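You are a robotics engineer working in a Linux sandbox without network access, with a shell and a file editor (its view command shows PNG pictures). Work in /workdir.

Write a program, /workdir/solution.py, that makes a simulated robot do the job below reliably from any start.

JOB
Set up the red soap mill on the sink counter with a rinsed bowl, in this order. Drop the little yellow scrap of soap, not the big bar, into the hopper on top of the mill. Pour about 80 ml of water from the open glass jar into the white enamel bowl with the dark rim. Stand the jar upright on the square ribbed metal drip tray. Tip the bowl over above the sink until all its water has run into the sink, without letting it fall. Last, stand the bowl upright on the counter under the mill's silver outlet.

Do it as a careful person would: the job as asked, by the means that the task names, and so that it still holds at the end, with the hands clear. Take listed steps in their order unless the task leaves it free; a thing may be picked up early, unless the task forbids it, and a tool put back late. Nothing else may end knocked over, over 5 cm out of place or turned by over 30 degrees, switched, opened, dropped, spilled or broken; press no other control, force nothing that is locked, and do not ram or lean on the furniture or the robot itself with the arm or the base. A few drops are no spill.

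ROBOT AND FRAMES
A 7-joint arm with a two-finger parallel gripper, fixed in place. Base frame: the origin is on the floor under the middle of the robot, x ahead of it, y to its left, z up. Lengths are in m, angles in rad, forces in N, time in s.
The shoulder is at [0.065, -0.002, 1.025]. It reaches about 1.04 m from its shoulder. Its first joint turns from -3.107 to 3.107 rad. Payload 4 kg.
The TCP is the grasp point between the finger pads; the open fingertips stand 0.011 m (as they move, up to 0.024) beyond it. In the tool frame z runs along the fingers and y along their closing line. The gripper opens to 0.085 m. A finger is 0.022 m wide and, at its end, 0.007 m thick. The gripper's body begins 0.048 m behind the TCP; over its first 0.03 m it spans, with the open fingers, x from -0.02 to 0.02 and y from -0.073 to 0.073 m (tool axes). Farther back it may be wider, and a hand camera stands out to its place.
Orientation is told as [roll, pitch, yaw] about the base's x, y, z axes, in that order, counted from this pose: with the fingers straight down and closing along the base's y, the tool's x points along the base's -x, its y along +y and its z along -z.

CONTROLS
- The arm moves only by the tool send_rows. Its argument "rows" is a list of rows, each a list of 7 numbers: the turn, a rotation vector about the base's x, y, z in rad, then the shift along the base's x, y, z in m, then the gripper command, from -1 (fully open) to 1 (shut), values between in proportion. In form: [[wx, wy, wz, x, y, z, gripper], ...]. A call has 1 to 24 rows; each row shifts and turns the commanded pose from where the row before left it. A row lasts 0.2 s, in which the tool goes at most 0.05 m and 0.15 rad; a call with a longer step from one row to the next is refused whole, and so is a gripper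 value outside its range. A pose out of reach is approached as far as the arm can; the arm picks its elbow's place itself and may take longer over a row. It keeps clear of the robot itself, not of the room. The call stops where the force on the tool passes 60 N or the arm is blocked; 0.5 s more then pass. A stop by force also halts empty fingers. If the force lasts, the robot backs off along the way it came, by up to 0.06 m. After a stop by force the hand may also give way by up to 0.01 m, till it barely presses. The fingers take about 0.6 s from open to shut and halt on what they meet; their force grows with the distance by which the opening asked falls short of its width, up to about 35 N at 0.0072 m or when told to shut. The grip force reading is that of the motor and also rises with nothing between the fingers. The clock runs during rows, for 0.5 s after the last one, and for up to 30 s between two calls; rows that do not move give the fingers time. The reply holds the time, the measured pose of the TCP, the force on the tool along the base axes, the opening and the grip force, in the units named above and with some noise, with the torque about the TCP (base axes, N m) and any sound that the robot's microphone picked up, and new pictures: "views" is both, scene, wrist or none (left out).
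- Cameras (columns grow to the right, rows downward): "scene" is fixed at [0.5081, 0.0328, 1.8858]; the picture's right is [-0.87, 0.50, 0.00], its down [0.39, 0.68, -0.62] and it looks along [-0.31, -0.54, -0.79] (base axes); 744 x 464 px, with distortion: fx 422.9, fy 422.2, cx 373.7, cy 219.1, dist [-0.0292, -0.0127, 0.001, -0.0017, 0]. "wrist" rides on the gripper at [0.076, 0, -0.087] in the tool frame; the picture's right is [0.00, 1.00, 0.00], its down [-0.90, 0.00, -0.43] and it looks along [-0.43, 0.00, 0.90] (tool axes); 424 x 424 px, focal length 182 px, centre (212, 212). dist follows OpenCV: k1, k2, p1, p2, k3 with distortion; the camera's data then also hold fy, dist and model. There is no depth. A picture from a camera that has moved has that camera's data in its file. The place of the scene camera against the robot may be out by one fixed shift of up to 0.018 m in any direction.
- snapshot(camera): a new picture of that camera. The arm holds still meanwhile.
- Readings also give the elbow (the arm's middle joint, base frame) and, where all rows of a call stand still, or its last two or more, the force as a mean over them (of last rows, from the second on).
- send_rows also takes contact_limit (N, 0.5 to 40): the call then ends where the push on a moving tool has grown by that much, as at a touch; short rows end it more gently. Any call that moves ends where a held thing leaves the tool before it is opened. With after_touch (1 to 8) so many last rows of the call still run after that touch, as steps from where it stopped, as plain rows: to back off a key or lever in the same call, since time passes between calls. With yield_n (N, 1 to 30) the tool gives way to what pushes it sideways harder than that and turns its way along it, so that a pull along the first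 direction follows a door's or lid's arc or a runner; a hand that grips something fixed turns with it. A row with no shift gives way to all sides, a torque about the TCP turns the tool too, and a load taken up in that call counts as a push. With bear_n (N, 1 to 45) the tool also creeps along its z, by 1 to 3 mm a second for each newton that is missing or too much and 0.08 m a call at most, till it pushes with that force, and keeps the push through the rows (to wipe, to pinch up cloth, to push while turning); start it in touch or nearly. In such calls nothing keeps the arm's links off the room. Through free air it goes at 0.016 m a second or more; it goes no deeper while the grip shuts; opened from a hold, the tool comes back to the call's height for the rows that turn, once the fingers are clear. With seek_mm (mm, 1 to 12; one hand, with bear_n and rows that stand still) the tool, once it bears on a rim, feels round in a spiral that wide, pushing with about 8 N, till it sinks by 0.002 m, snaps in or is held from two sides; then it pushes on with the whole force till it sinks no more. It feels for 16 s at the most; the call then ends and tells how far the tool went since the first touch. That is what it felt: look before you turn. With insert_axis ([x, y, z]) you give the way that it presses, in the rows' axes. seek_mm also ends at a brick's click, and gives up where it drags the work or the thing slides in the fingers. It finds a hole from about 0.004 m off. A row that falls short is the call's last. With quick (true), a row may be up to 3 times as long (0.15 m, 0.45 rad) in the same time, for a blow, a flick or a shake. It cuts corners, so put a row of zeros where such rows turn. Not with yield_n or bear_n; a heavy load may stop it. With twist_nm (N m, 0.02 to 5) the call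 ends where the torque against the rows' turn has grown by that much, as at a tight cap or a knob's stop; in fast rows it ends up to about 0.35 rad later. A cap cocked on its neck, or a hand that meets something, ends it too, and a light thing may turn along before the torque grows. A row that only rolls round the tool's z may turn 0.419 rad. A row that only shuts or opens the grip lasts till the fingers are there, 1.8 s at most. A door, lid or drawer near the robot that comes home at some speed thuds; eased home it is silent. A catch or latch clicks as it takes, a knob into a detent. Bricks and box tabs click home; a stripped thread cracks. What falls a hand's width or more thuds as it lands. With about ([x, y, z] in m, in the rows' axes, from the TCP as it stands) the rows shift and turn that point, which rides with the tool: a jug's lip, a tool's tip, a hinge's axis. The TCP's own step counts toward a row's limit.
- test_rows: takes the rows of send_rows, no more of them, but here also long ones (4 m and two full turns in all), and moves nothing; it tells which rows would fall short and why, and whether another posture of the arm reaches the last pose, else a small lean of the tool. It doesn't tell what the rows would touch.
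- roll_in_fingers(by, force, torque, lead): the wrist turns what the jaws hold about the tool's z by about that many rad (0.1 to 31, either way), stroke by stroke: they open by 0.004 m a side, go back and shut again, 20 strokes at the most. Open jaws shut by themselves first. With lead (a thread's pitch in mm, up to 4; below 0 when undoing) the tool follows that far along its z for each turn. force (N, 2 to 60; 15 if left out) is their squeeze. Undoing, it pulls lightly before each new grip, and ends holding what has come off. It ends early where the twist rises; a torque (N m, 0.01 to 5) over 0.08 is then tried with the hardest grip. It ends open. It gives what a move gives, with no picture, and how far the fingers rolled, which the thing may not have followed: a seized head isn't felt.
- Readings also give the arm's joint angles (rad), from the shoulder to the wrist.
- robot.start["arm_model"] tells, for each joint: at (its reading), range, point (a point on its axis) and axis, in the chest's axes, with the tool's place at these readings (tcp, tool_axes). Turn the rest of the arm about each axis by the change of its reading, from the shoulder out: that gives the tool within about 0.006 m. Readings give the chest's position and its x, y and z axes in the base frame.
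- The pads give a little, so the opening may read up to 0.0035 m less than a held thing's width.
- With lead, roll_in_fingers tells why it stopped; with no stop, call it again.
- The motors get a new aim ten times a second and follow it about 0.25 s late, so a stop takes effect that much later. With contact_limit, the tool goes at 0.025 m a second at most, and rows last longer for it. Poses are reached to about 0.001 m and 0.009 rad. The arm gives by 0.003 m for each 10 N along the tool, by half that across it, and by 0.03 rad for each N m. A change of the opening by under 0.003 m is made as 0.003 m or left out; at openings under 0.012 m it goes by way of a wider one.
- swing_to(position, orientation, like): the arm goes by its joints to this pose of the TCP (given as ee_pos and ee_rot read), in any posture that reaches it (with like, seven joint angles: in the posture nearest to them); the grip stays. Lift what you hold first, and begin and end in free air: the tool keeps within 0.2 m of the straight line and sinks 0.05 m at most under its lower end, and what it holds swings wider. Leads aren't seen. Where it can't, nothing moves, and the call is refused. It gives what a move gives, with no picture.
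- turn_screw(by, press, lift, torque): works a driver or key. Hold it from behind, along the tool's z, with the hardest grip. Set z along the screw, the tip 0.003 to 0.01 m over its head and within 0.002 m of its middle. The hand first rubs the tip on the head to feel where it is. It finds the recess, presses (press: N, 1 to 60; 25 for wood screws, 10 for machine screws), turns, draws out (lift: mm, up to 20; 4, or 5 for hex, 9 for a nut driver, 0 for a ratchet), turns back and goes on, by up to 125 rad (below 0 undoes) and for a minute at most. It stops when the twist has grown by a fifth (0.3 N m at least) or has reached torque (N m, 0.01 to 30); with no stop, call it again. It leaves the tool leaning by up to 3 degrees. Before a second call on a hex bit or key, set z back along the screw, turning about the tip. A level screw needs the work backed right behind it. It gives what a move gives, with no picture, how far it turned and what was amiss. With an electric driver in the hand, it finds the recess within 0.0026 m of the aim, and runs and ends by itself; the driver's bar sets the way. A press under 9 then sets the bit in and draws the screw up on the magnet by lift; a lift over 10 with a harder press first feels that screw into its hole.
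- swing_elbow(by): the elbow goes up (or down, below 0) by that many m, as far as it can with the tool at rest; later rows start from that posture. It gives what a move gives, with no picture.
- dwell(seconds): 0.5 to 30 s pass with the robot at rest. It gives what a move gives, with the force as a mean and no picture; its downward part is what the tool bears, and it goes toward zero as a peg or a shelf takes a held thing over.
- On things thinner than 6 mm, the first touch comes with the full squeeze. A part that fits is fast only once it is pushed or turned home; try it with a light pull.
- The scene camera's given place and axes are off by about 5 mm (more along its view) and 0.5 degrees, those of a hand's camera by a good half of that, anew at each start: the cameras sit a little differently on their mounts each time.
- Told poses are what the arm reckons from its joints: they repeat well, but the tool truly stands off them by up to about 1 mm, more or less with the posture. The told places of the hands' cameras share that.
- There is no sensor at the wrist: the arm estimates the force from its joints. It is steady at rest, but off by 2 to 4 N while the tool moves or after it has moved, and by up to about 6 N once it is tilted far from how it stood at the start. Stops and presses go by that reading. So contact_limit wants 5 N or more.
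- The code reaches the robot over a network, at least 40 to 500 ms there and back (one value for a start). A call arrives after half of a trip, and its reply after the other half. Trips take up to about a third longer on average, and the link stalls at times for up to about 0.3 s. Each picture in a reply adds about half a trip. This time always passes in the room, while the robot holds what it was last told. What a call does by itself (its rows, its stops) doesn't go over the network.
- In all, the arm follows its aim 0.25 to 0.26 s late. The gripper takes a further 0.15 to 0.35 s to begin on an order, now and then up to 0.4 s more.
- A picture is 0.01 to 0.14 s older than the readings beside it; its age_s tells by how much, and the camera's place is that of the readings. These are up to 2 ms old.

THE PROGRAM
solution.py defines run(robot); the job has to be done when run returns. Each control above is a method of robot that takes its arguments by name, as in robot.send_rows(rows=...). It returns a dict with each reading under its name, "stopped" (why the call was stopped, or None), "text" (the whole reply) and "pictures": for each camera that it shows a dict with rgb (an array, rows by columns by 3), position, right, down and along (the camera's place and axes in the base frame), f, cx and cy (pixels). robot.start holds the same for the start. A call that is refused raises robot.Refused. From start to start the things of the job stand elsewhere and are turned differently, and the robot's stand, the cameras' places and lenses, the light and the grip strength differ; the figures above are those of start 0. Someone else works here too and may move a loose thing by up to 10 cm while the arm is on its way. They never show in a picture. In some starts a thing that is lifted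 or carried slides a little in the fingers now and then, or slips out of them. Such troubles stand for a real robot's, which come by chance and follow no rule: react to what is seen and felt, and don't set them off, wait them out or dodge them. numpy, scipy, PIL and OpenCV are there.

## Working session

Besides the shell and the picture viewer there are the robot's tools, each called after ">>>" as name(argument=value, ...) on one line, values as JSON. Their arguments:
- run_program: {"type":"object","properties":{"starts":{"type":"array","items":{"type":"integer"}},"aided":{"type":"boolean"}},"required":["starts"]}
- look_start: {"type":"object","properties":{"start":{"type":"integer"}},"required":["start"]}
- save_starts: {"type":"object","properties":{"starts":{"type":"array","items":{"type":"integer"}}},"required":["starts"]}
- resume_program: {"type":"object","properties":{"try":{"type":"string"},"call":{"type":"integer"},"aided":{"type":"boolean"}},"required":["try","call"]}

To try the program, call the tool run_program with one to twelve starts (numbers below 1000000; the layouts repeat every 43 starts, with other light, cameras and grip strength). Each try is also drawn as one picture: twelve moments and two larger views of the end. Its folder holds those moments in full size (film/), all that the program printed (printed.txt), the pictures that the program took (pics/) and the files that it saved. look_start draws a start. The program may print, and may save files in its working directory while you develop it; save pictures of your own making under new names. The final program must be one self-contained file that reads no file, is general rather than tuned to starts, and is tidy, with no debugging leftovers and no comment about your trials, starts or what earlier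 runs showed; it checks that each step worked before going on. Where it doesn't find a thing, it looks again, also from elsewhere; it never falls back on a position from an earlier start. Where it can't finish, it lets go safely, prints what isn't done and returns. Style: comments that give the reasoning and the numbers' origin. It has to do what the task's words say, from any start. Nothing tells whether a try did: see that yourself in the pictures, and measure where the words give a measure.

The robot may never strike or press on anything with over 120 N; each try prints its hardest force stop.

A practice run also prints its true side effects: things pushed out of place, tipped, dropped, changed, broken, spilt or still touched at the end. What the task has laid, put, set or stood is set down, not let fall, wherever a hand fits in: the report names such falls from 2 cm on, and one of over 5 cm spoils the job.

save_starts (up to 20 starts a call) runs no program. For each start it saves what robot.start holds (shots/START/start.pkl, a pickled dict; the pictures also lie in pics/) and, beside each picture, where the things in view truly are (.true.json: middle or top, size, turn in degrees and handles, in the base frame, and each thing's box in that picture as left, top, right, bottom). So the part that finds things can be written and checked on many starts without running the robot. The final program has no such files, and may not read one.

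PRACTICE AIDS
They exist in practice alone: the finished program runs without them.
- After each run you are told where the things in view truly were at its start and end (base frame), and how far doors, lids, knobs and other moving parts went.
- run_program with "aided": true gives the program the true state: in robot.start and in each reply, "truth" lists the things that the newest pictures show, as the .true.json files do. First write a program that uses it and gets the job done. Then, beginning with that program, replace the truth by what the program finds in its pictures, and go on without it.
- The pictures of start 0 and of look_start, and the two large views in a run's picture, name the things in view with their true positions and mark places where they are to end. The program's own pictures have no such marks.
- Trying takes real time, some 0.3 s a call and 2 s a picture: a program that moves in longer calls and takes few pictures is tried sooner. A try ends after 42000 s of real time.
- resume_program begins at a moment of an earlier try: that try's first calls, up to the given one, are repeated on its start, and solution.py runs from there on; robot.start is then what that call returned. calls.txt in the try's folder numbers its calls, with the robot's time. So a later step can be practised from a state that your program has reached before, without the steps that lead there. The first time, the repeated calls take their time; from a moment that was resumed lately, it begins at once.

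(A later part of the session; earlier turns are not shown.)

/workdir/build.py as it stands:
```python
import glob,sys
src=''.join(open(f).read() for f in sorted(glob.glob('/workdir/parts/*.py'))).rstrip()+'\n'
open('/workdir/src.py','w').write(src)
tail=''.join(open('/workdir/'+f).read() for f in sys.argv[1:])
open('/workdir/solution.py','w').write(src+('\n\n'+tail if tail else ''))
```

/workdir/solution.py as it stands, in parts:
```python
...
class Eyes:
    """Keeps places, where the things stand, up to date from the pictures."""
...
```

```bash
cd /workdir && sed -n 1720,2060p solution.py; cat dev_flake.py; ls runs | tail -8
```

```text
        raise Failed('there is no clear way for the arm')

    def with_room(self, plan):
        """Plan's ways; if it finds none, the jar or the bowl is first moved aside."""
        self.survey()
        try:
            return plan(self.arm, self.places)
        except Failed:
            other, spot, moving = clearing(self.arm, self.places, plan,
                                           [n for n in ('jar', 'bowl') if n in self.places])
        self.take(other, moving)
        self.set_down(lambda here: spot_stands(here, self.arm, self.places, other, spot))
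        return plan(self.arm, self.places)

    def approach(self, p, R):
        """In to a grip by short steps, with a look after each. Tells whether the fingers got there
        with all things still in place; if not, they have been drawn back."""
        start = self.motion.p
        for goal in np.linspace(start, p, int(norm(p - start) / 0.03) + 2)[1:]:
            stopped = self.motion.glide(goal, R, contact_limit=12)
            if self.look(['wrist']) or (stopped and norm(self.motion.p - p) > 0.004):
                self.motion.go(start, R, speed=0.08)
                self.look()
                return False
        return True

    def reach(self, name, plan):
        """Bring the fingers to a thing by the best of plan's ways. Returns that way, and the poses
        of its way out."""
        for _ in range(4):
            ways, planned = self.with_room(plan), self.places[name]
            self.motion.open_to(ways.opening[0])
            way = self.swing(ways, Space(self.arm, self.places, ways.opening[0]))
            if not self.look():
                # The close look is the better one: move the route along with the thing.
                ps = to_world(self.places[name], to_local(planned, way.pick_p[0]))
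                Rs = yawed(self.places[name][2] - planned[2]) @ way.pick_R[0]
                self.motion.follow(ps[:1], Rs[:1])
                if self.approach(ps[1], Rs[1]):
                    return way, ps[2:], Rs[2:]
        raise Failed(f"the fingers don't get to the {name}")

    def take(self, name, plan):
        """Have this thing in hand, by one of plan's grips."""
        if self.held == name:
            return
        way, ps, Rs = self.reach(name, plan)
        self.motion.open_to(HELD_WIDTH[name] - 0.01)    # 7 mm short gives the full squeeze
        self.held = name
        self.hold_p, self.hold_R = lain(way.hold_p[0], way.hold_R[0], self.eyes.lies[name])
        del self.places[name]
        self.motion.follow(ps, Rs, speed=0.08)
        self.check_hold()

    def drag_soap(self):
        """The rubber pads hold the scrap better than the counter does: a few newtons are enough."""
        _, ps, Rs = self.reach('soap', soap_drags)
        if self.motion.glide(ps[0] - 0.007 * UP, Rs[0], speed=0.008, contact_limit=6):
            self.motion.go(vec(*ps[1, :2], self.motion.p[2] - 0.0015), Rs[1], speed=0.04)
            self.motion.follow(ps[2:], Rs[2:], speed=0.08)
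        else:
            self.motion.go(stand_off(ps[0], Rs[0]), Rs[0], speed=0.08)
        del self.places['soap']
        self.look()

    def carry(self, plan):
        """Carry the load along the best of plan's ways, and again if things have moved meanwhile."""
        for _ in range(4):
            way, ps, Rs = plan(self.here())
            self.motion.follow(ps, Rs)
            slid = self.check_hold()
            if not self.look() and not slid:
                way.hold_p, way.hold_R = self.hold_p[None], self.hold_R[None]
                return way
            self.look_for_missing()
        raise Failed("things don't stay in place")

    def look_for_missing(self):
        """With a load in hand: from higher up, where the arm hides less."""
        for _ in range(2):
            if self.missing():
                self.shift_view(0.09)
                self.look()
        if self.missing():
            raise Failed('I have lost sight of the ' + self.missing()[0])

    def set_down(self, plan, early=0.008):
        """Stand the load where plan says, let go, draw back, and see that it stands there. A touch
        that comes earlier than early (m) is taken for something in the way."""
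        def to_above(here):
            way = plan(here).best(1)
            return way, way.route_p[0, :-2], way.route_R[0, :-2]

        way, name = self.carry(to_above), self.held
        (p,), (R,) = way.tool_for(way.spot, yawed(way.facing))
        if self.motion.glide(p + 0.006 * UP, R, speed=0.03, contact_limit=8) is None:
            self.motion.glide(p - 0.001 * UP, R, speed=0.008, contact_limit=6)
        if self.motion.p[2] > p[2] + early:
            self.motion.go(p + LIFT * UP, R)
            raise Failed(f'the {name} met something on the way down')
        self.motion.open_to(RELEASE_WIDTH[name])
        self.held = None
        self.eyes.note(name, vec(*way.spot[0, :2], way.facing[0] * (name == 'soap')), 0.005)
        self.motion.go(stand_off(self.motion.p, R), R, speed=0.08)
        self.look()
        self.survey()

    def put_aside(self):
        """Stand the load on a free spot or, failing that, right where it is."""
        name, (below,) = self.held, self.here().load_pose()[0]
        spots = list(free_spots(self.places, name, below))
        if to_local(self.places['room'], below)[0] > SINK_HALF + LOAD_RADIUS[name]:
            spots.append(below * [1, 1, 0])
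        for spot in spots:
            def plan(here):
                return spot_stands(here, self.arm, self.places, name, spot)
            try:
                plan(self.here())
            except Failed:
                continue
            # The counter is bare there, so an early touch means that the load has sunk in the fingers.
            return self.set_down(plan, early=0.04)
        raise Failed(f'there is no free spot for the {name}')

    def back_off(self):
        """Open, and draw back along the fingers if anything may be near them."""
        motion = self.motion
        shut = motion.width < OPEN - 0.005
        motion.open_to(OPEN if motion.width > 0.04 else 0.045)
        if shut and motion.p[2] < HOPPER_Z or Space(self.arm, self.places).judge(motion.q[None])[2] > 0.5:
            motion.glide(stand_off(motion.p, motion.R), motion.R, contact_limit=12)

    def recover(self):
        """After a failure: put down what is held, get clear, and look again."""
        if 'room' not in self.places:
            return
        self.motion.wait(1)     # for what has slipped to come to rest, and the fingers to shut
        if self.held and self.fingers_empty():
            self.held = None
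        if self.held:
            self.check_hold()
            self.put_aside()
        else:
            self.back_off()
            self.look()
            self.survey()

    def let_go(self):
        """On giving up: leave the load on a free spot, or else lower it till it rests."""
        try:
            if self.held:
                self.put_aside()
        except Failed:
            if self.held:
                self.motion.glide(vec(*self.motion.p[:2], COUNTER_Z), self.motion.R, contact_limit=6)
                self.held = None
                self.back_off()

    # ------------------------------------------------------------------------------ the steps

    def find_things(self):
        if not self.eyes.first_looks:
            self.eyes.calibrate_wrist(self.start['pictures']['wrist'])
            self.eyes.find_room(self.start['pictures'])
        # With nothing known of the room the hand only goes up a little and turns on the spot.
        for height, angle in ((0.05, 0), (0.1, 0), (0, 0.7), (0, -1.4), (0, -0.7)):
            if 'room' not in self.places:
                self.shift_view(height * (self.motion.p[2] < 1.25), angle)
                self.eyes.find_room({camera: self.eyes.snapshot(camera) for camera in ('wrist', 'scene')})
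        if 'room' not in self.places:
            raise Failed("I can't find the mill")
        self.survey(least=2)

    def drop_soap(self):
        try:
            self.take('soap', soap_grips)
        except Cramped:
            self.drag_soap()
            self.take('soap', soap_grips)
        for _ in range(4):
            ways = soap_drops(self.here(), self.arm, self.places, self.motion.width)
            away = self.arm.apart(ways.first_q, self.motion.q)
            ways.cost = ways.cost + np.minimum(8 * away, 1)
            if away[np.argmin(ways.cost)] < 0.04:
                break
            self.swing(ways, Space(self.arm, self.places, self.motion.width, load='soap'))
            self.check_hold()
            self.look()
        else:
            raise Failed("the scrap doesn't stay put in the fingers")
        way = ways.best(1)
        self.motion.follow(way.route_p[0], way.route_R[0], contact_limit=10)
        self.motion.open_to(self.motion.width + 0.02)
        self.held = None
        self.motion.go(way.route_p[0, 0], way.route_R[0, 0])
        if not self.eyes.soap_in_hopper():
            self.look_down_at(vec(*self.places['mill'][:2], HOPPER_Z), [])
            if not self.eyes.soap_in_hopper():
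                raise Failed("the scrap isn't in the hopper")
        self.wanted.remove('soap')

    def pour(self):
        def to_bowl(here):
            ways = pours(here, self.arm, self.places, 72).best(10)
            ways.index = np.arange(len(ways))
            way = ways[tray_stands(ways, self.arm, self.places, 100).best(1).index]
            return way, way.route_p[0], way.route_R[0]

        self.take('jar', jar_ways)
        way = None
        for _ in range(6):
            way = way or self.carry(to_bowl)
            if self.first_level is None:
                self.first_level = self.level = self.measure_level(0.045, 0.092)
                if self.level is None:
                    raise Failed("I can't see the water in the jar")
            # A top-up adds 15 to 20 ml however it is aimed, and the levels tell the amount to 5 ml.
            poured = (self.first_level - self.level) * ML_PER_M
            if poured > POUR_ML - 17:
                print(f'Poured about {poured:.0f} ml.')
                return
            if self.pours == 3:
                break
            if not self.pour_once(way):
                way = None
        raise Failed("the water doesn't run as it should")

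    def measure_level(self, low, high):
        """The level between low and high, from the best pose near by, or else from another."""
        p, R, ways = self.motion.p, self.motion.R, level_views(self.here(), self.arm, self.places)
        for _ in range(2):
            way = ways.best(1)
            self.motion.follow(way.p, way.R)
            self.motion.wait(1)     # for the water to settle
            level = self.eyes.water_level(self.eyes.view('wrist'), self.hold_p, self.hold_R, low, high)
            self.motion.follow([p], [R])
            if level:
                return level
            ways.cost = ways.cost + 10 * (norm(ways.p - way.p) < 0.025)
        return None

    def pour_once(self, way):
        """One brisk pour; a slow trickle would run down the outside of the glass. Tells whether
        the bowl and the jar were where they should be."""
        def poses(tilts):
            return map(np.concatenate, zip(*(pour_pose(way, self.places['bowl'], t) for t in tilts)))

        aim = self.first_level - POUR_ML / ML_PER_M - 0.001 * self.pours    # a top-up goes a bit farther
        ps, Rs = poses(POUR_TILTS[POUR_TILTS <= BRINK])
        self.motion.follow(ps[:1], Rs[:1])
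        try:
            self.motion.go(ps, Rs)
            if self.check_hold() | self.look():     # a last look just before the water runs
                return False
            # Over, a pause, and back, all in one call, so that the network has no say in the amount.
            self.level, self.pours = aim, self.pours + 1
            stopped = self.motion.through(*poses(
                BRINK + (pouring_tilt(aim) - BRINK) * np.r_[eased(8), np.ones(8), 1 - eased(8)]))
        finally:
            self.motion.go(ps[::-1], Rs[::-1])
        slid = self.check_hold()
        # The pads fix the jar's tilt, so after a whole pour an edge far above the aim isn't water.
        # A level that doesn't show at all has sunk behind the label's near side.
        highest = self.first_level + 0.003 if stopped else aim + 0.01
        self.level = self.measure_level(aim - 0.012, highest) or aim
        return not slid and not stopped

    def stand_jar(self):
        self.take('jar', lambda arm, places: tray_stands(
            varied(jar_grips(arm, places, MOVING_GRIPS), 30), arm, places, 200))
        self.set_down(lambda here: tray_stands(here, self.arm, self.places, 150))
        if np.abs(to_local(self.places['tray'], foot(self.places['jar']))[:2]).max() > 0.042:
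            raise Failed("the jar isn't wholly on the tray")

    def rinse_bowl(self):
        self.take('bowl', bowl_ways)
        self.tip(TIP_TILTS)
        if self.eyes.flake_in_bowl(self.hold_p, self.hold_R):
            try:
                self.tip(FLAKE_TILTS)
            except Failed as why:       # the water is out, so the job can go on
                print(f'A flake of soap may be left in the bowl: {why}')

    def tip(self, tilts):
        def to_sink(here):
            ways = tips(here, self.arm, self.places, 100, tilts).best(15)
            ways.index = np.arange(len(ways))
            way = ways[outlet_stands(ways, self.arm, self.places, 120).best(1).index]
            return way, way.route_p[0], way.route_R[0]

        way = self.carry(to_sink)
        ps, Rs = map(np.concatenate, zip(*(tip_pose(way, self.places['room'], t) for t in tilts)))
        self.motion.follow(ps[:1], Rs[:1])
        try:
            self.motion.go(ps, Rs, spin=0.4)
            self.motion.wait(3)
            # The wall lies level at a tilt of 73 degrees; well past that, no water stays.
            self.check_hold()
            if self.here().load_pose()[1][0, 2, 2] > np.cos(np.radians(100)):
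                raise Failed("the bowl didn't tip over")
        finally:
            self.motion.go(ps[::-1], Rs[::-1])
        self.check_hold()

    def stand_bowl(self):
        self.take('bowl', lambda arm, places: outlet_stands(
            varied(bowl_grips(arm, places), 50), arm, places, 200))
        self.set_down(lambda here: outlet_stands(here, self.arm, self.places, 24))
        if norm(foot(self.places['bowl']) - outlet_spot(self.places)) > 0.015:
            raise Failed("the bowl isn't under the outlet")


def run(robot):
    job = Job(robot)
    steps = [('finding the things', job.find_things),
             ('the soap scrap into the hopper', job.drop_soap),
             ('80 ml into the bowl', job.pour),
             ('the jar onto the tray', job.stand_jar),
             ('the bowl emptied over the sink', job.rinse_bowl),
             ('the bowl under the outlet', job.stand_bowl)]
    for number, (title, step) in enumerate(steps):
        for attempt in range(5):
            try:
                if attempt:
                    job.recover()
                step()
                break
            except Failed as why:
                print(f'{title}: {why}')
        else:
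            job.let_go()
            print('Not done:', '; '.join(title for title, _ in steps[number:]))
            return
    print('All steps are done.')
_D={147: ({'chest position': [-0.0001, -0.0, 1.0249], 'arm_model': {'at': [-0.1398, -0.00175, 0.01641, 1.59261, 0.00035, 1.54915, -2.98451], 'range': [[-3.05433, 3.05433], [-2.19911, 2.19911], [-3.05433, 3.05433], [0.03491, 2.53073], [-3.05433, 3.05433], [-2.04204, 2.04204], [-3.05433, 3.05433]], 'point': [[0.06, 0.0, -0.1284], [0.0592, -0.0053, 0.0], [0.058, -0.0116, 0.2104], [0.0587, -0.0052, 0.4208], [0.2655, -0.0314, 0.4166], [0.3701, -0.0477, 0.4144], [0.3704, -0.0476, 0.247]], 'axis': [[0.0, 0.0, 1.0], [0.1394, 0.9902, 0.0], [0.0017, -0.0002, -1.0], [0.1556, 0.9878, 0.0], [-0.9876, 0.1556, 0.0201], [0.1556, 0.9878, -0.0004], [-0.0015, 0.0006, 1.0]], 'slides': [False, False, False, False, False, False, False], 'tcp': [0.3706, -0.0477, 0.1049], 'tool_axes': [[-1.0, -0.0008, -0.0015], [-0.0008, 1.0, -0.0006], [0.0015, -0.0006, -1.0]]}}, [0.148554257145051, 0.459554257145051, -0.7853981633974483], [0.7637371567773473, 0.05650339186871896, -0.7853981633974483]), 167: ({'chest position': [-0.0001, 0.0001, 1.0248], 'arm_model': {'at': [1.1589, 0.47613, 1.99369, 1.61949, -0.43686, 1.71566, -2.32809], 'range': [[-3.05433, 3.05433], [-2.19911, 2.19911], [-3.05433, 3.05433], [0.03491, 2.53073], [-3.05433, 3.05433], [-2.04204, 2.04204], [-3.05433, 3.05433]], 'point': [[0.06, 0.0, -0.1284], [0.0649, -0.0022, 0.0], [0.1094, 0.0836, 0.187], [0.1524, 0.1757, 0.3713], [0.2986, 0.0295, 0.3988], [0.3707, -0.0465, 0.4141], [0.371, -0.0463, 0.2467]], 'axis': [[0.0, 0.0, 1.0], [-0.9164, 0.4003, 0.0], [-0.1835, -0.42, -0.8888], [0.7006, 0.5784, -0.4179], [-0.6799, 0.7189, -0.1447], [0.7265, 0.6872, 0.0008], [-0.0008, -0.0003, 1.0]],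 'slides': [False, False, False, False, False, False, False], 'tcp': [0.3711, -0.0463, 0.1046], 'tool_axes': [[-1.0, -0.0004, -0.0008], [-0.0004, 1.0, 0.0003], [0.0008, 0.0003, -1.0]]}}, [0.46005086527633204, -0.07781710036770362, -2.356194490192345], [0.057, -0.693, -2.356194490192345])}

def run(robot):
    st,room,mill=_D[147 if robot.start['ee_pos'][1]>0.2 else 167]
    class R_: pass
    r=R_(); r.start={**robot.start,**st}; r.send_rows=robot.send_rows; r.dwell=robot.dwell; r.Refused=robot.Refused
    m=Motion(r); m.grip=1.0; places={'room':np.array(room),'mill':np.array(mill)}
    w=Ways.one().fork(a=[0]); 
    # the nominal hold on the bowl: the wall at the fingers, the bowl toward the tool's +y
    wall=turn([0,BOWL_FLARE,0]); hp=hR=None
    for cam in (1,-1):
        gR=wall@pointing(cam*np.pi/2,np.pi/2); gp=vec(BOWL_R-0.001,0,BOWL_H)-0.003*wall[:,2]
        if (gR.T@-gp)[1]>0: hp,hR=gR.T@-gp,gR.T
    space=Space(m.arm,places,0.0065,load='bowl')
    for k in range(2):
        A=m.R@hR; print('tilt %.0f'%np.degrees(np.arccos(A[2,2])),'tcp',m.p.round(3))
        axis=np.cross(UP,A[:,2]); axis/=norm(axis); down=np.cross(axis,A[:,2]); lip=m.p+m.R@hp+BOWL_H*A[:,2]+BOWL_R*down
        w=Ways.one(q=m.q,p=m.p,R=m.R,hold_p=hp,hold_R=hR).begin_route().fork(higher=[0,.02,.04,.06,.08,.1]); T=turn(axis*np.radians(15)); w.cost=10*w.higher
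        try: w=w.straight(space,lip+T@(m.p-lip)+w.higher[:,None]*UP,np.tile(T@m.R,(len(w),1,1))).best(1)
        except Failed: print('no way'); break
        print('higher',w.higher); m.go(w.p,w.R,spin=0.4); m.wait(1); robot.snapshot(camera='wrist')
028_start152
028_start158
028_start167
029_start147
030_start167
031_start137
031_start147
031_start167
```

```bash
cd /workdir && export OMP_NUM_THREADS=1 OPENBLAS_NUM_THREADS=1 && python3 fin.py 031 && for d in runs/031*; do echo $d; cat $d/printed.txt; wc -l $d/calls.txt; done
```

```text
runs/031_start137
Poured about 74 ml.
All steps are done.
127 runs/031_start137/calls.txt
runs/031_start147
Poured about 80 ml.
All steps are done.
124 runs/031_start147/calls.txt
runs/031_start167
Poured about 77 ml.
All steps are done.
149 runs/031_start167/calls.txt
```

View /workdir/v/a.png

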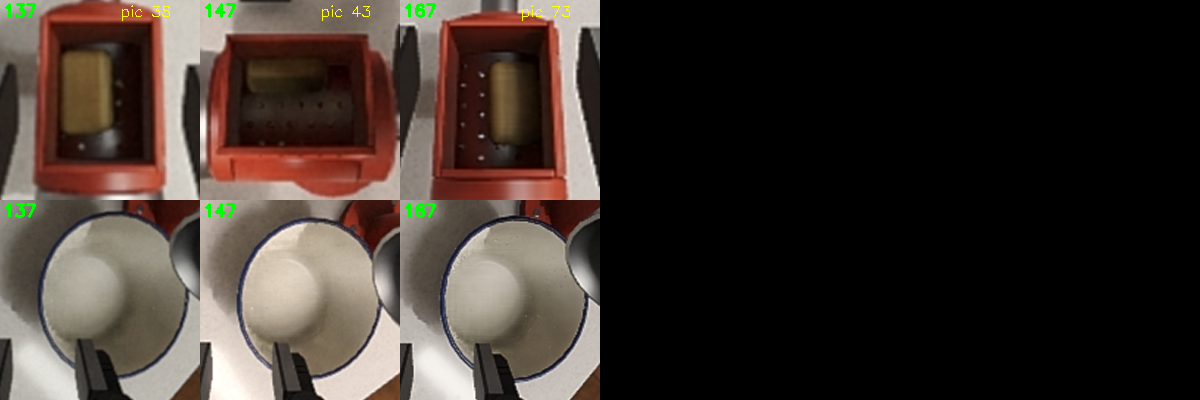

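```bash
cd /workdir && cp solution.py final_031.py && cp -r parts parts_bak_031 && cat > dev_force150.py <<'EOF'
_seen = Eyes.flake_in_bowl
def _always(self, *a):
    print('flake seen:', _seen(self, *a))
    return True
Eyes.flake_in_bowl = _always
EOF
python3 build.py dev_force150.py && tail -8 solution.py
```

```text
    print('All steps are done.')


_seen = Eyes.flake_in_bowl
def _always(self, *a):
    print('flake seen:', _seen(self, *a))
    return True
Eyes.flake_in_bowl = _always
```

>>> run_program(starts=[147,152,145,135], aided=true)

```text
start 147: the program ran to its end; ended at 279 s after 135 calls; force stops 0; side effects: none; picture: runs/032_start147/film.png
truly, at the start (base frame, m): soap end middle [0.694, -0.045, 0.916], turned -43.0 degrees; soap mill hopper top [0.764, 0.057, 1.086], turned -45.0 degrees; glass jar middle [0.646, 0.029, 0.996], turned -41.0 degrees; enamel bowl middle [0.568, 0.377, 0.94], turned -38.0 degrees; drip tray top [0.794, 0.351, 0.911], turned -135.0 degrees; sink bowl middle [0.372, 0.683, 0.752], turned -45.0 degrees; mill catch spot top [0.701, 0.119, 0.91], turned -135.0 degrees; soap mill crank middle [0.776, 0.045, 1.045], turned to -0.0 degrees (shut 0.0, open 360.0)
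truly, at the end (base frame, m): soap end middle [0.757, 0.052, 1.091], turned -45.0 degrees; soap mill hopper top [0.764, 0.057, 1.086], turned -45.0 degrees; glass jar middle [0.792, 0.352, 1.0], turned -40.0 degrees; enamel bowl middle [0.701, 0.121, 0.94], turned -90.0 degrees; drip tray top [0.794, 0.351, 0.911], turned -135.0 degrees; sink bowl middle [0.372, 0.683, 0.752], turned -45.0 degrees; mill catch spot top [0.701, 0.119, 0.91], turned -135.0 degrees; soap mill crank middle [0.776, 0.045, 1.045], turned to -0.0 degrees (shut 0.0, open 360.0); soap mill pusher middle [0.841, 0.177, 0.951], turned -45.0 degrees; ribbed drip tray middle [0.794, 0.351, 0.916], turned -135.0 degrees; top wash counter drawer middle [0.838, 0.119, 0.787], slid to 0.0 (shut 0.0, open 0.475); iron water filter tap middle [0.828, 0.417, 1.229], turned to 0.0 degrees (shut 0.0, open 90.0); conditioner dispenser plunger middle [0.986, 0.265, 1.178], slid to -0.0 (shut 0.0, open 0.022); laundry soap bar middle [0.822, 0.564, 0.927], turned -45.0 degrees
truly, parts that move: soap mill crank turns from 0 (shut) to 360 (open) degrees: -0 at the start, -0 to -0 on the way, -0 at the end; iron water filter tap turns from 0 (shut) to 90 (open) degrees: 0 at the start, 0 to 0 on the way, 0 at the end; conditioner dispenser plunger slides from 0 (shut) to 22 (open) mm: -0 at the start, -0 to -0 on the way, -0 at the end; top wash counter drawer slides from 0 (shut) to 475 (open) mm: 0 at the start, 0 to 0 on the way, 0 at the end; detergent dispenser plunger slides from 0 (shut) to 22 (open) mm: -0 at the start, -0 to -0 on the way, -0 at the end; second wash counter drawer slides from 0 (shut) to 475 (open) mm: 0 at the start, 0 to 0 on the way, 0 at the end; tap spout turns from 0 (shut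) to 60 (open) degrees: 0 at the start, 0 to 0 on the way, 0 at the end; tap lever turns from 0 (shut) to 40 (open) degrees: -0 at the start, -0 to -0 on the way, -0 at the end
Poured about 73 ml.
flake seen: False
All steps are done.

start 152: the program ran to its end; ended at 415 s after 186 calls; force stops 0; side effects: flake bowl was dropped, not set down; picture: runs/032_start152/film.png
truly, at the start (base frame, m): soap end middle [0.403, 0.404, 0.916], turned -23.0 degrees; soap mill hopper top [0.516, 0.163, 1.086], turned -45.0 degrees; glass jar middle [0.622, 0.17, 0.996], turned -157.0 degrees; enamel bowl middle [0.264, 0.288, 0.94], turned -16.0 degrees; drip tray top [0.555, 0.449, 0.911], turned -135.0 degrees; sink bowl middle [0.125, 0.789, 0.752], turned -45.0 degrees; mill catch spot top [0.454, 0.225, 0.91], turned -135.0 degrees; soap mill crank middle [0.528, 0.151, 1.045], turned to -0.0 degrees (shut 0.0, open 360.0); dosing cup middle [0.767, -0.018, 0.948], turned -45.0 degrees; dryer tank middle [0.893, -0.231, 1.067], turned -45.0 degrees
truly, at the end (base frame, m): soap mill hopper top [0.516, 0.163, 1.086], turned -45.0 degrees; glass jar middle [0.556, 0.449, 1.0], turned 129.0 degrees; enamel bowl middle [0.044, 0.727, 0.77], turned -72.0 degrees; drip tray top [0.555, 0.449, 0.911], turned -135.0 degrees; sink bowl middle [0.125, 0.789, 0.752], turned -45.0 degrees; mill catch spot top [0.454, 0.225, 0.91], turned -135.0 degrees; tap lever middle [0.332, 0.912, 0.982], turned to -0.0 degrees (shut 0.0, open 40.0); tap spout middle [0.235, 0.9, 1.182], turned to 0.0 degrees (shut 0.0, open 60.0)
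truly, parts that move: soap mill crank turns from 0 (shut) to 360 (open) degrees: -0 at the start, -0 to -0 on the way, 0 at the end; conditioner dispenser plunger slides from 0 (shut) to 22 (open) mm: -0 at the start, -0 to -0 on the way, -0 at the end; top wash counter drawer slides from 0 (shut) to 475 (open) mm: 0 at the start, 0 to 0 on the way, 0 at the end; detergent dispenser plunger slides from 0 (shut) to 22 (open) mm: -0 at the start, -0 to -0 on the way, -0 at the end; iron water filter tap turns from 0 (shut) to 90 (open) degrees: 0 at the start, 0 to 0 on the way, 0 at the end; tap lever turns from 0 (shut) to 40 (open) degrees: -0 at the start, -0 to -0 on the way, -0 at the end; tap spout turns from 0 (shut) to 60 (open) degrees: 0 at the start, 0 to 0 on the way, 0 at the end; kettle switch turns from 0 (shut) to 14 (open) degrees: 0 at the start, 0 to 0 on the way, 0 at the end
Poured about 72 ml.
flake seen: False
A flake of soap may be left in the bowl: there is no clear way to carry the bowl
the bowl under the outlet: there is no clear way to carry the bowl
the bowl under the outlet: there is no free spot for the bowl
the bowl under the outlet: there is no free spot for the bowl
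the bowl under the outlet: there is no free spot for the bowl
the bowl under the outlet: there is no free spot for the bowl
Not done: the bowl under the outlet

start 145: the program ran to its end; ended at 361 s after 195 calls; force stops 0; side effects: none; picture: runs/032_start145/film.png
truly, at the start (base frame, m): soap end middle [0.406, -0.335, 0.916], turned 116.0 degrees; soap mill hopper top [0.48, -0.5, 1.086], turned -90.0 degrees; glass jar middle [0.38, -0.48, 0.996], turned -7.0 degrees; enamel bowl middle [0.469, -0.207, 0.94], turned -103.0 degrees; drip tray top [0.671, -0.26, 0.911], turned -180.0 degrees; sink bowl middle [0.646, 0.22, 0.752], turned -90.0 degrees; mill catch spot top [0.48, -0.412, 0.91], turned -180.0 degrees; ribbed drip tray middle [0.671, -0.26, 0.916], turned -180.0 degrees; laundry soap bar middle [0.841, -0.13, 0.927], turned -90.0 degrees; tap lever middle [0.88, 0.16, 0.982], turned to -0.0 degrees (shut 0.0, open 40.0); tap spout middle [0.802, 0.22, 1.182], turned to 0.0 degrees (shut 0.0, open 60.0)
truly, at the end (base frame, m): soap mill hopper top [0.48, -0.5, 1.086], turned -90.0 degrees; glass jar middle [0.672, -0.26, 1.0], turned -65.0 degrees; enamel bowl middle [0.481, -0.413, 0.94], turned -134.0 degrees; drip tray top [0.671, -0.26, 0.911], turned -180.0 degrees; sink bowl middle [0.646, 0.22, 0.752], turned -90.0 degrees; mill catch spot top [0.48, -0.412, 0.91], turned -180.0 degrees; soap mill crank middle [0.48, -0.517, 1.045], turned to 0.0 degrees (shut 0.0, open 360.0); soap mill pusher middle [0.62, -0.47, 0.951], turned -90.0 degrees; ribbed drip tray middle [0.671, -0.26, 0.916], turned -180.0 degrees; top wash counter drawer middle [0.577, -0.509, 0.787], slid to 0.0 (shut 0.0,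 open 0.475); iron water filter tap middle [0.78, -0.291, 1.229], turned to 0.0 degrees (shut 0.0, open 90.0); conditioner dispenser plunger middle [0.785, -0.51, 1.178], slid to -0.0 (shut 0.0, open 0.022); dosing cup middle [0.491, -0.74, 0.948], turned -90.0 degrees; second wash counter drawer middle [0.577, -0.509, 0.641], slid to 0.0 (shut 0.0, open 0.475)
truly, parts that move: tap lever turns from 0 (shut) to 40 (open) degrees: -0 at the start, -0 to -0 on the way, -0 at the end; tap spout turns from 0 (shut) to 60 (open) degrees: 0 at the start, 0 to 0 on the way, 0 at the end; iron water filter tap turns from 0 (shut) to 90 (open) degrees: 0 at the start, 0 to 0 on the way, 0 at the end; soap mill crank turns from 0 (shut) to 360 (open) degrees: -0 at the start, -0 to -0 on the way, 0 at the end; conditioner dispenser plunger slides from 0 (shut) to 22 (open) mm: -0 at the start, -0 to -0 on the way, -0 at the end; top wash counter drawer slides from 0 (shut) to 475 (open) mm: 0 at the start, 0 to 0 on the way, 0 at the end; detergent dispenser plunger slides from 0 (shut) to 22 (open) mm: -0 at the start, -0 to -0 on the way, -0 at the end; second wash counter drawer slides from 0 (shut) to 475 (open) mm: 0 at the start, 0 to 0 on the way, 0 at the end
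80 ml into the bowl: there is no clear way to carry the jar
Poured about 83 ml.
flake seen: False
All steps are done.

start 135: the program ran to its end; ended at 116 s after 61 calls; force stops 0; side effects: none; picture: runs/032_start135/film.png
truly, at the start (base frame, m): soap end middle [0.518, 0.168, 0.916], turned 47.0 degrees; soap mill hopper top [0.658, -0.049, 1.086], turned -45.0 degrees; glass jar middle [0.676, 0.04, 0.996], turned -44.0 degrees; enamel bowl middle [0.393, 0.081, 0.94], turned -158.0 degrees; drip tray top [0.677, 0.256, 0.911], turned -135.0 degrees; sink bowl middle [0.266, 0.577, 0.752], turned -45.0 degrees; mill catch spot top [0.595, 0.013, 0.91], turned -135.0 degrees; soap mill crank middle [0.67, -0.061, 1.045], turned to -0.0 degrees (shut 0.0, open 360.0); soap mill pusher middle [0.735, 0.071, 0.951], turned -45.0 degrees; top wash counter drawer middle [0.732, 0.013, 0.787], slid to 0.0 (shut 0.0, open 0.475)
truly, at the end (base frame, m): soap mill hopper top [0.658, -0.049, 1.086], turned -45.0 degrees; glass jar middle [0.676, 0.04, 0.996], turned -44.0 degrees; enamel bowl middle [0.393, 0.081, 0.94], turned -158.0 degrees; drip tray top [0.677, 0.256, 0.911], turned -135.0 degrees; sink bowl middle [0.266, 0.577, 0.752], turned -45.0 degrees; mill catch spot top [0.595, 0.013, 0.91], turned -135.0 degrees; soap mill pusher middle [0.735, 0.071, 0.951], turned -45.0 degrees; ribbed drip tray middle [0.677, 0.256, 0.916], turned -135.0 degrees; conditioner dispenser plunger middle [0.88, 0.159, 1.178], slid to -0.0 (shut 0.0, open 0.022); iron water filter tap middle [0.722, 0.311, 1.229], turned to 0.0 degrees (shut 0.0, open 90.0); laundry soap bar middle [0.706, 0.468, 0.927], turned -45.0 degrees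; dosing cup middle [0.89, -0.211, 0.948], turned -45.0 degrees
truly, parts that move: soap mill crank turns from 0 (shut) to 360 (open) degrees: -0 at the start, -0 to -0 on the way, 0 at the end; top wash counter drawer slides from 0 (shut) to 475 (open) mm: 0 at the start, 0 to 0 on the way, 0 at the end; iron water filter tap turns from 0 (shut) to 90 (open) degrees: 0 at the start, 0 to 0 on the way, 0 at the end; conditioner dispenser plunger slides from 0 (shut) to 22 (open) mm: -0 at the start, -0 to -0 on the way, -0 at the end; detergent dispenser plunger slides from 0 (shut) to 22 (open) mm: -0 at the start, -0 to -0 on the way, -0 at the end
80 ml into the bowl: things stand too close for the hand, and there is no way to make room
80 ml into the bowl: things stand too close for the hand, and there is no way to make room
80 ml into the bowl: things stand too close for the hand, and there is no way to make room
80 ml into the bowl: things stand too close for the hand, and there is no way to make room
80 ml into the bowl: things stand too close for the hand, and there is no way to make room
Not done: 80 ml into the bowl; the jar onto the tray; the bowl emptied over the sink; the bowl under the outlet
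```

```bash
cd /workdir && md5sum solution.py final_031.py && ls runs | grep -E "start(135|152|145|92|49|178|6)$"; for d in runs/032*; do echo "== $d"; cat $d/printed.txt; done; tail -50 runs/032_start152/calls.txt
```

```text
0c8c33e8dc8d4d83885f7a18ca53019a  solution.py
ac239d3439ed336ef8f29a767af812d6  final_031.py
011_start6
022_start135
028_start145
028_start152
032_start135
032_start145
032_start152
== runs/032_start135
80 ml into the bowl: things stand too close for the hand, and there is no way to make room
80 ml into the bowl: things stand too close for the hand, and there is no way to make room
80 ml into the bowl: things stand too close for the hand, and there is no way to make room
80 ml into the bowl: things stand too close for the hand, and there is no way to make room
80 ml into the bowl: things stand too close for the hand, and there is no way to make room
Not done: 80 ml into the bowl; the jar onto the tray; the bowl emptied over the sink; the bowl under the outlet
== runs/032_start145
80 ml into the bowl: there is no clear way to carry the jar
Poured about 83 ml.
flake seen: False
All steps are done.
== runs/032_start147
Poured about 73 ml.
flake seen: False
All steps are done.
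== runs/032_start152
Poured about 72 ml.
flake seen: False
A flake of soap may be left in the bowl: there is no clear way to carry the bowl
the bowl under the outlet: there is no clear way to carry the bowl
the bowl under the outlet: there is no free spot for the bowl
the bowl under the outlet: there is no free spot for the bowl
the bowl under the outlet: there is no free spot for the bowl
the bowl under the outlet: there is no free spot for the bowl
Not done: the bowl under the outlet
137 303.6 s snapshot
138 304.7 s snapshot
139 305.5 s snapshot
140 308.1 s send_rows
141 311.0 s send_rows
142 313.3 s send_rows
143 316.3 s send_rows
144 316.8 s snapshot
145 317.5 s snapshot
146 328.3 s send_rows
147 333.2 s swing_to
148 337.8 s swing_to
149 338.3 s snapshot
150 339.0 s snapshot
151 341.6 s send_rows
152 342.1 s snapshot
153 344.7 s send_rows
154 345.3 s snapshot
155 347.8 s send_rows
156 348.3 s snapshot
157 351.1 s send_rows
158 352.5 s send_rows
159 354.1 s send_rows
160 354.6 s snapshot
161 356.9 s send_rows
162 360.8 s send_rows
163 364.6 s send_rows
164 365.0 s snapshot
165 365.9 s snapshot
166 366.7 s snapshot
167 368.4 s send_rows
168 374.2 s send_rows
169 379.0 s send_rows
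170 383.0 s dwell
171 383.5 s snapshot
172 389.8 s send_rows
173 392.1 s send_rows
174 392.7 s snapshot
175 393.6 s snapshot
176 395.9 s dwell
177 396.4 s snapshot
178 399.1 s dwell
179 399.6 s snapshot
180 402.4 s dwell
181 402.9 s snapshot
182 405.4 s dwell
183 405.8 s snapshot
184 410.7 s send_rows
185 413.0 s send_rows
186 414.7 s send_rows
```

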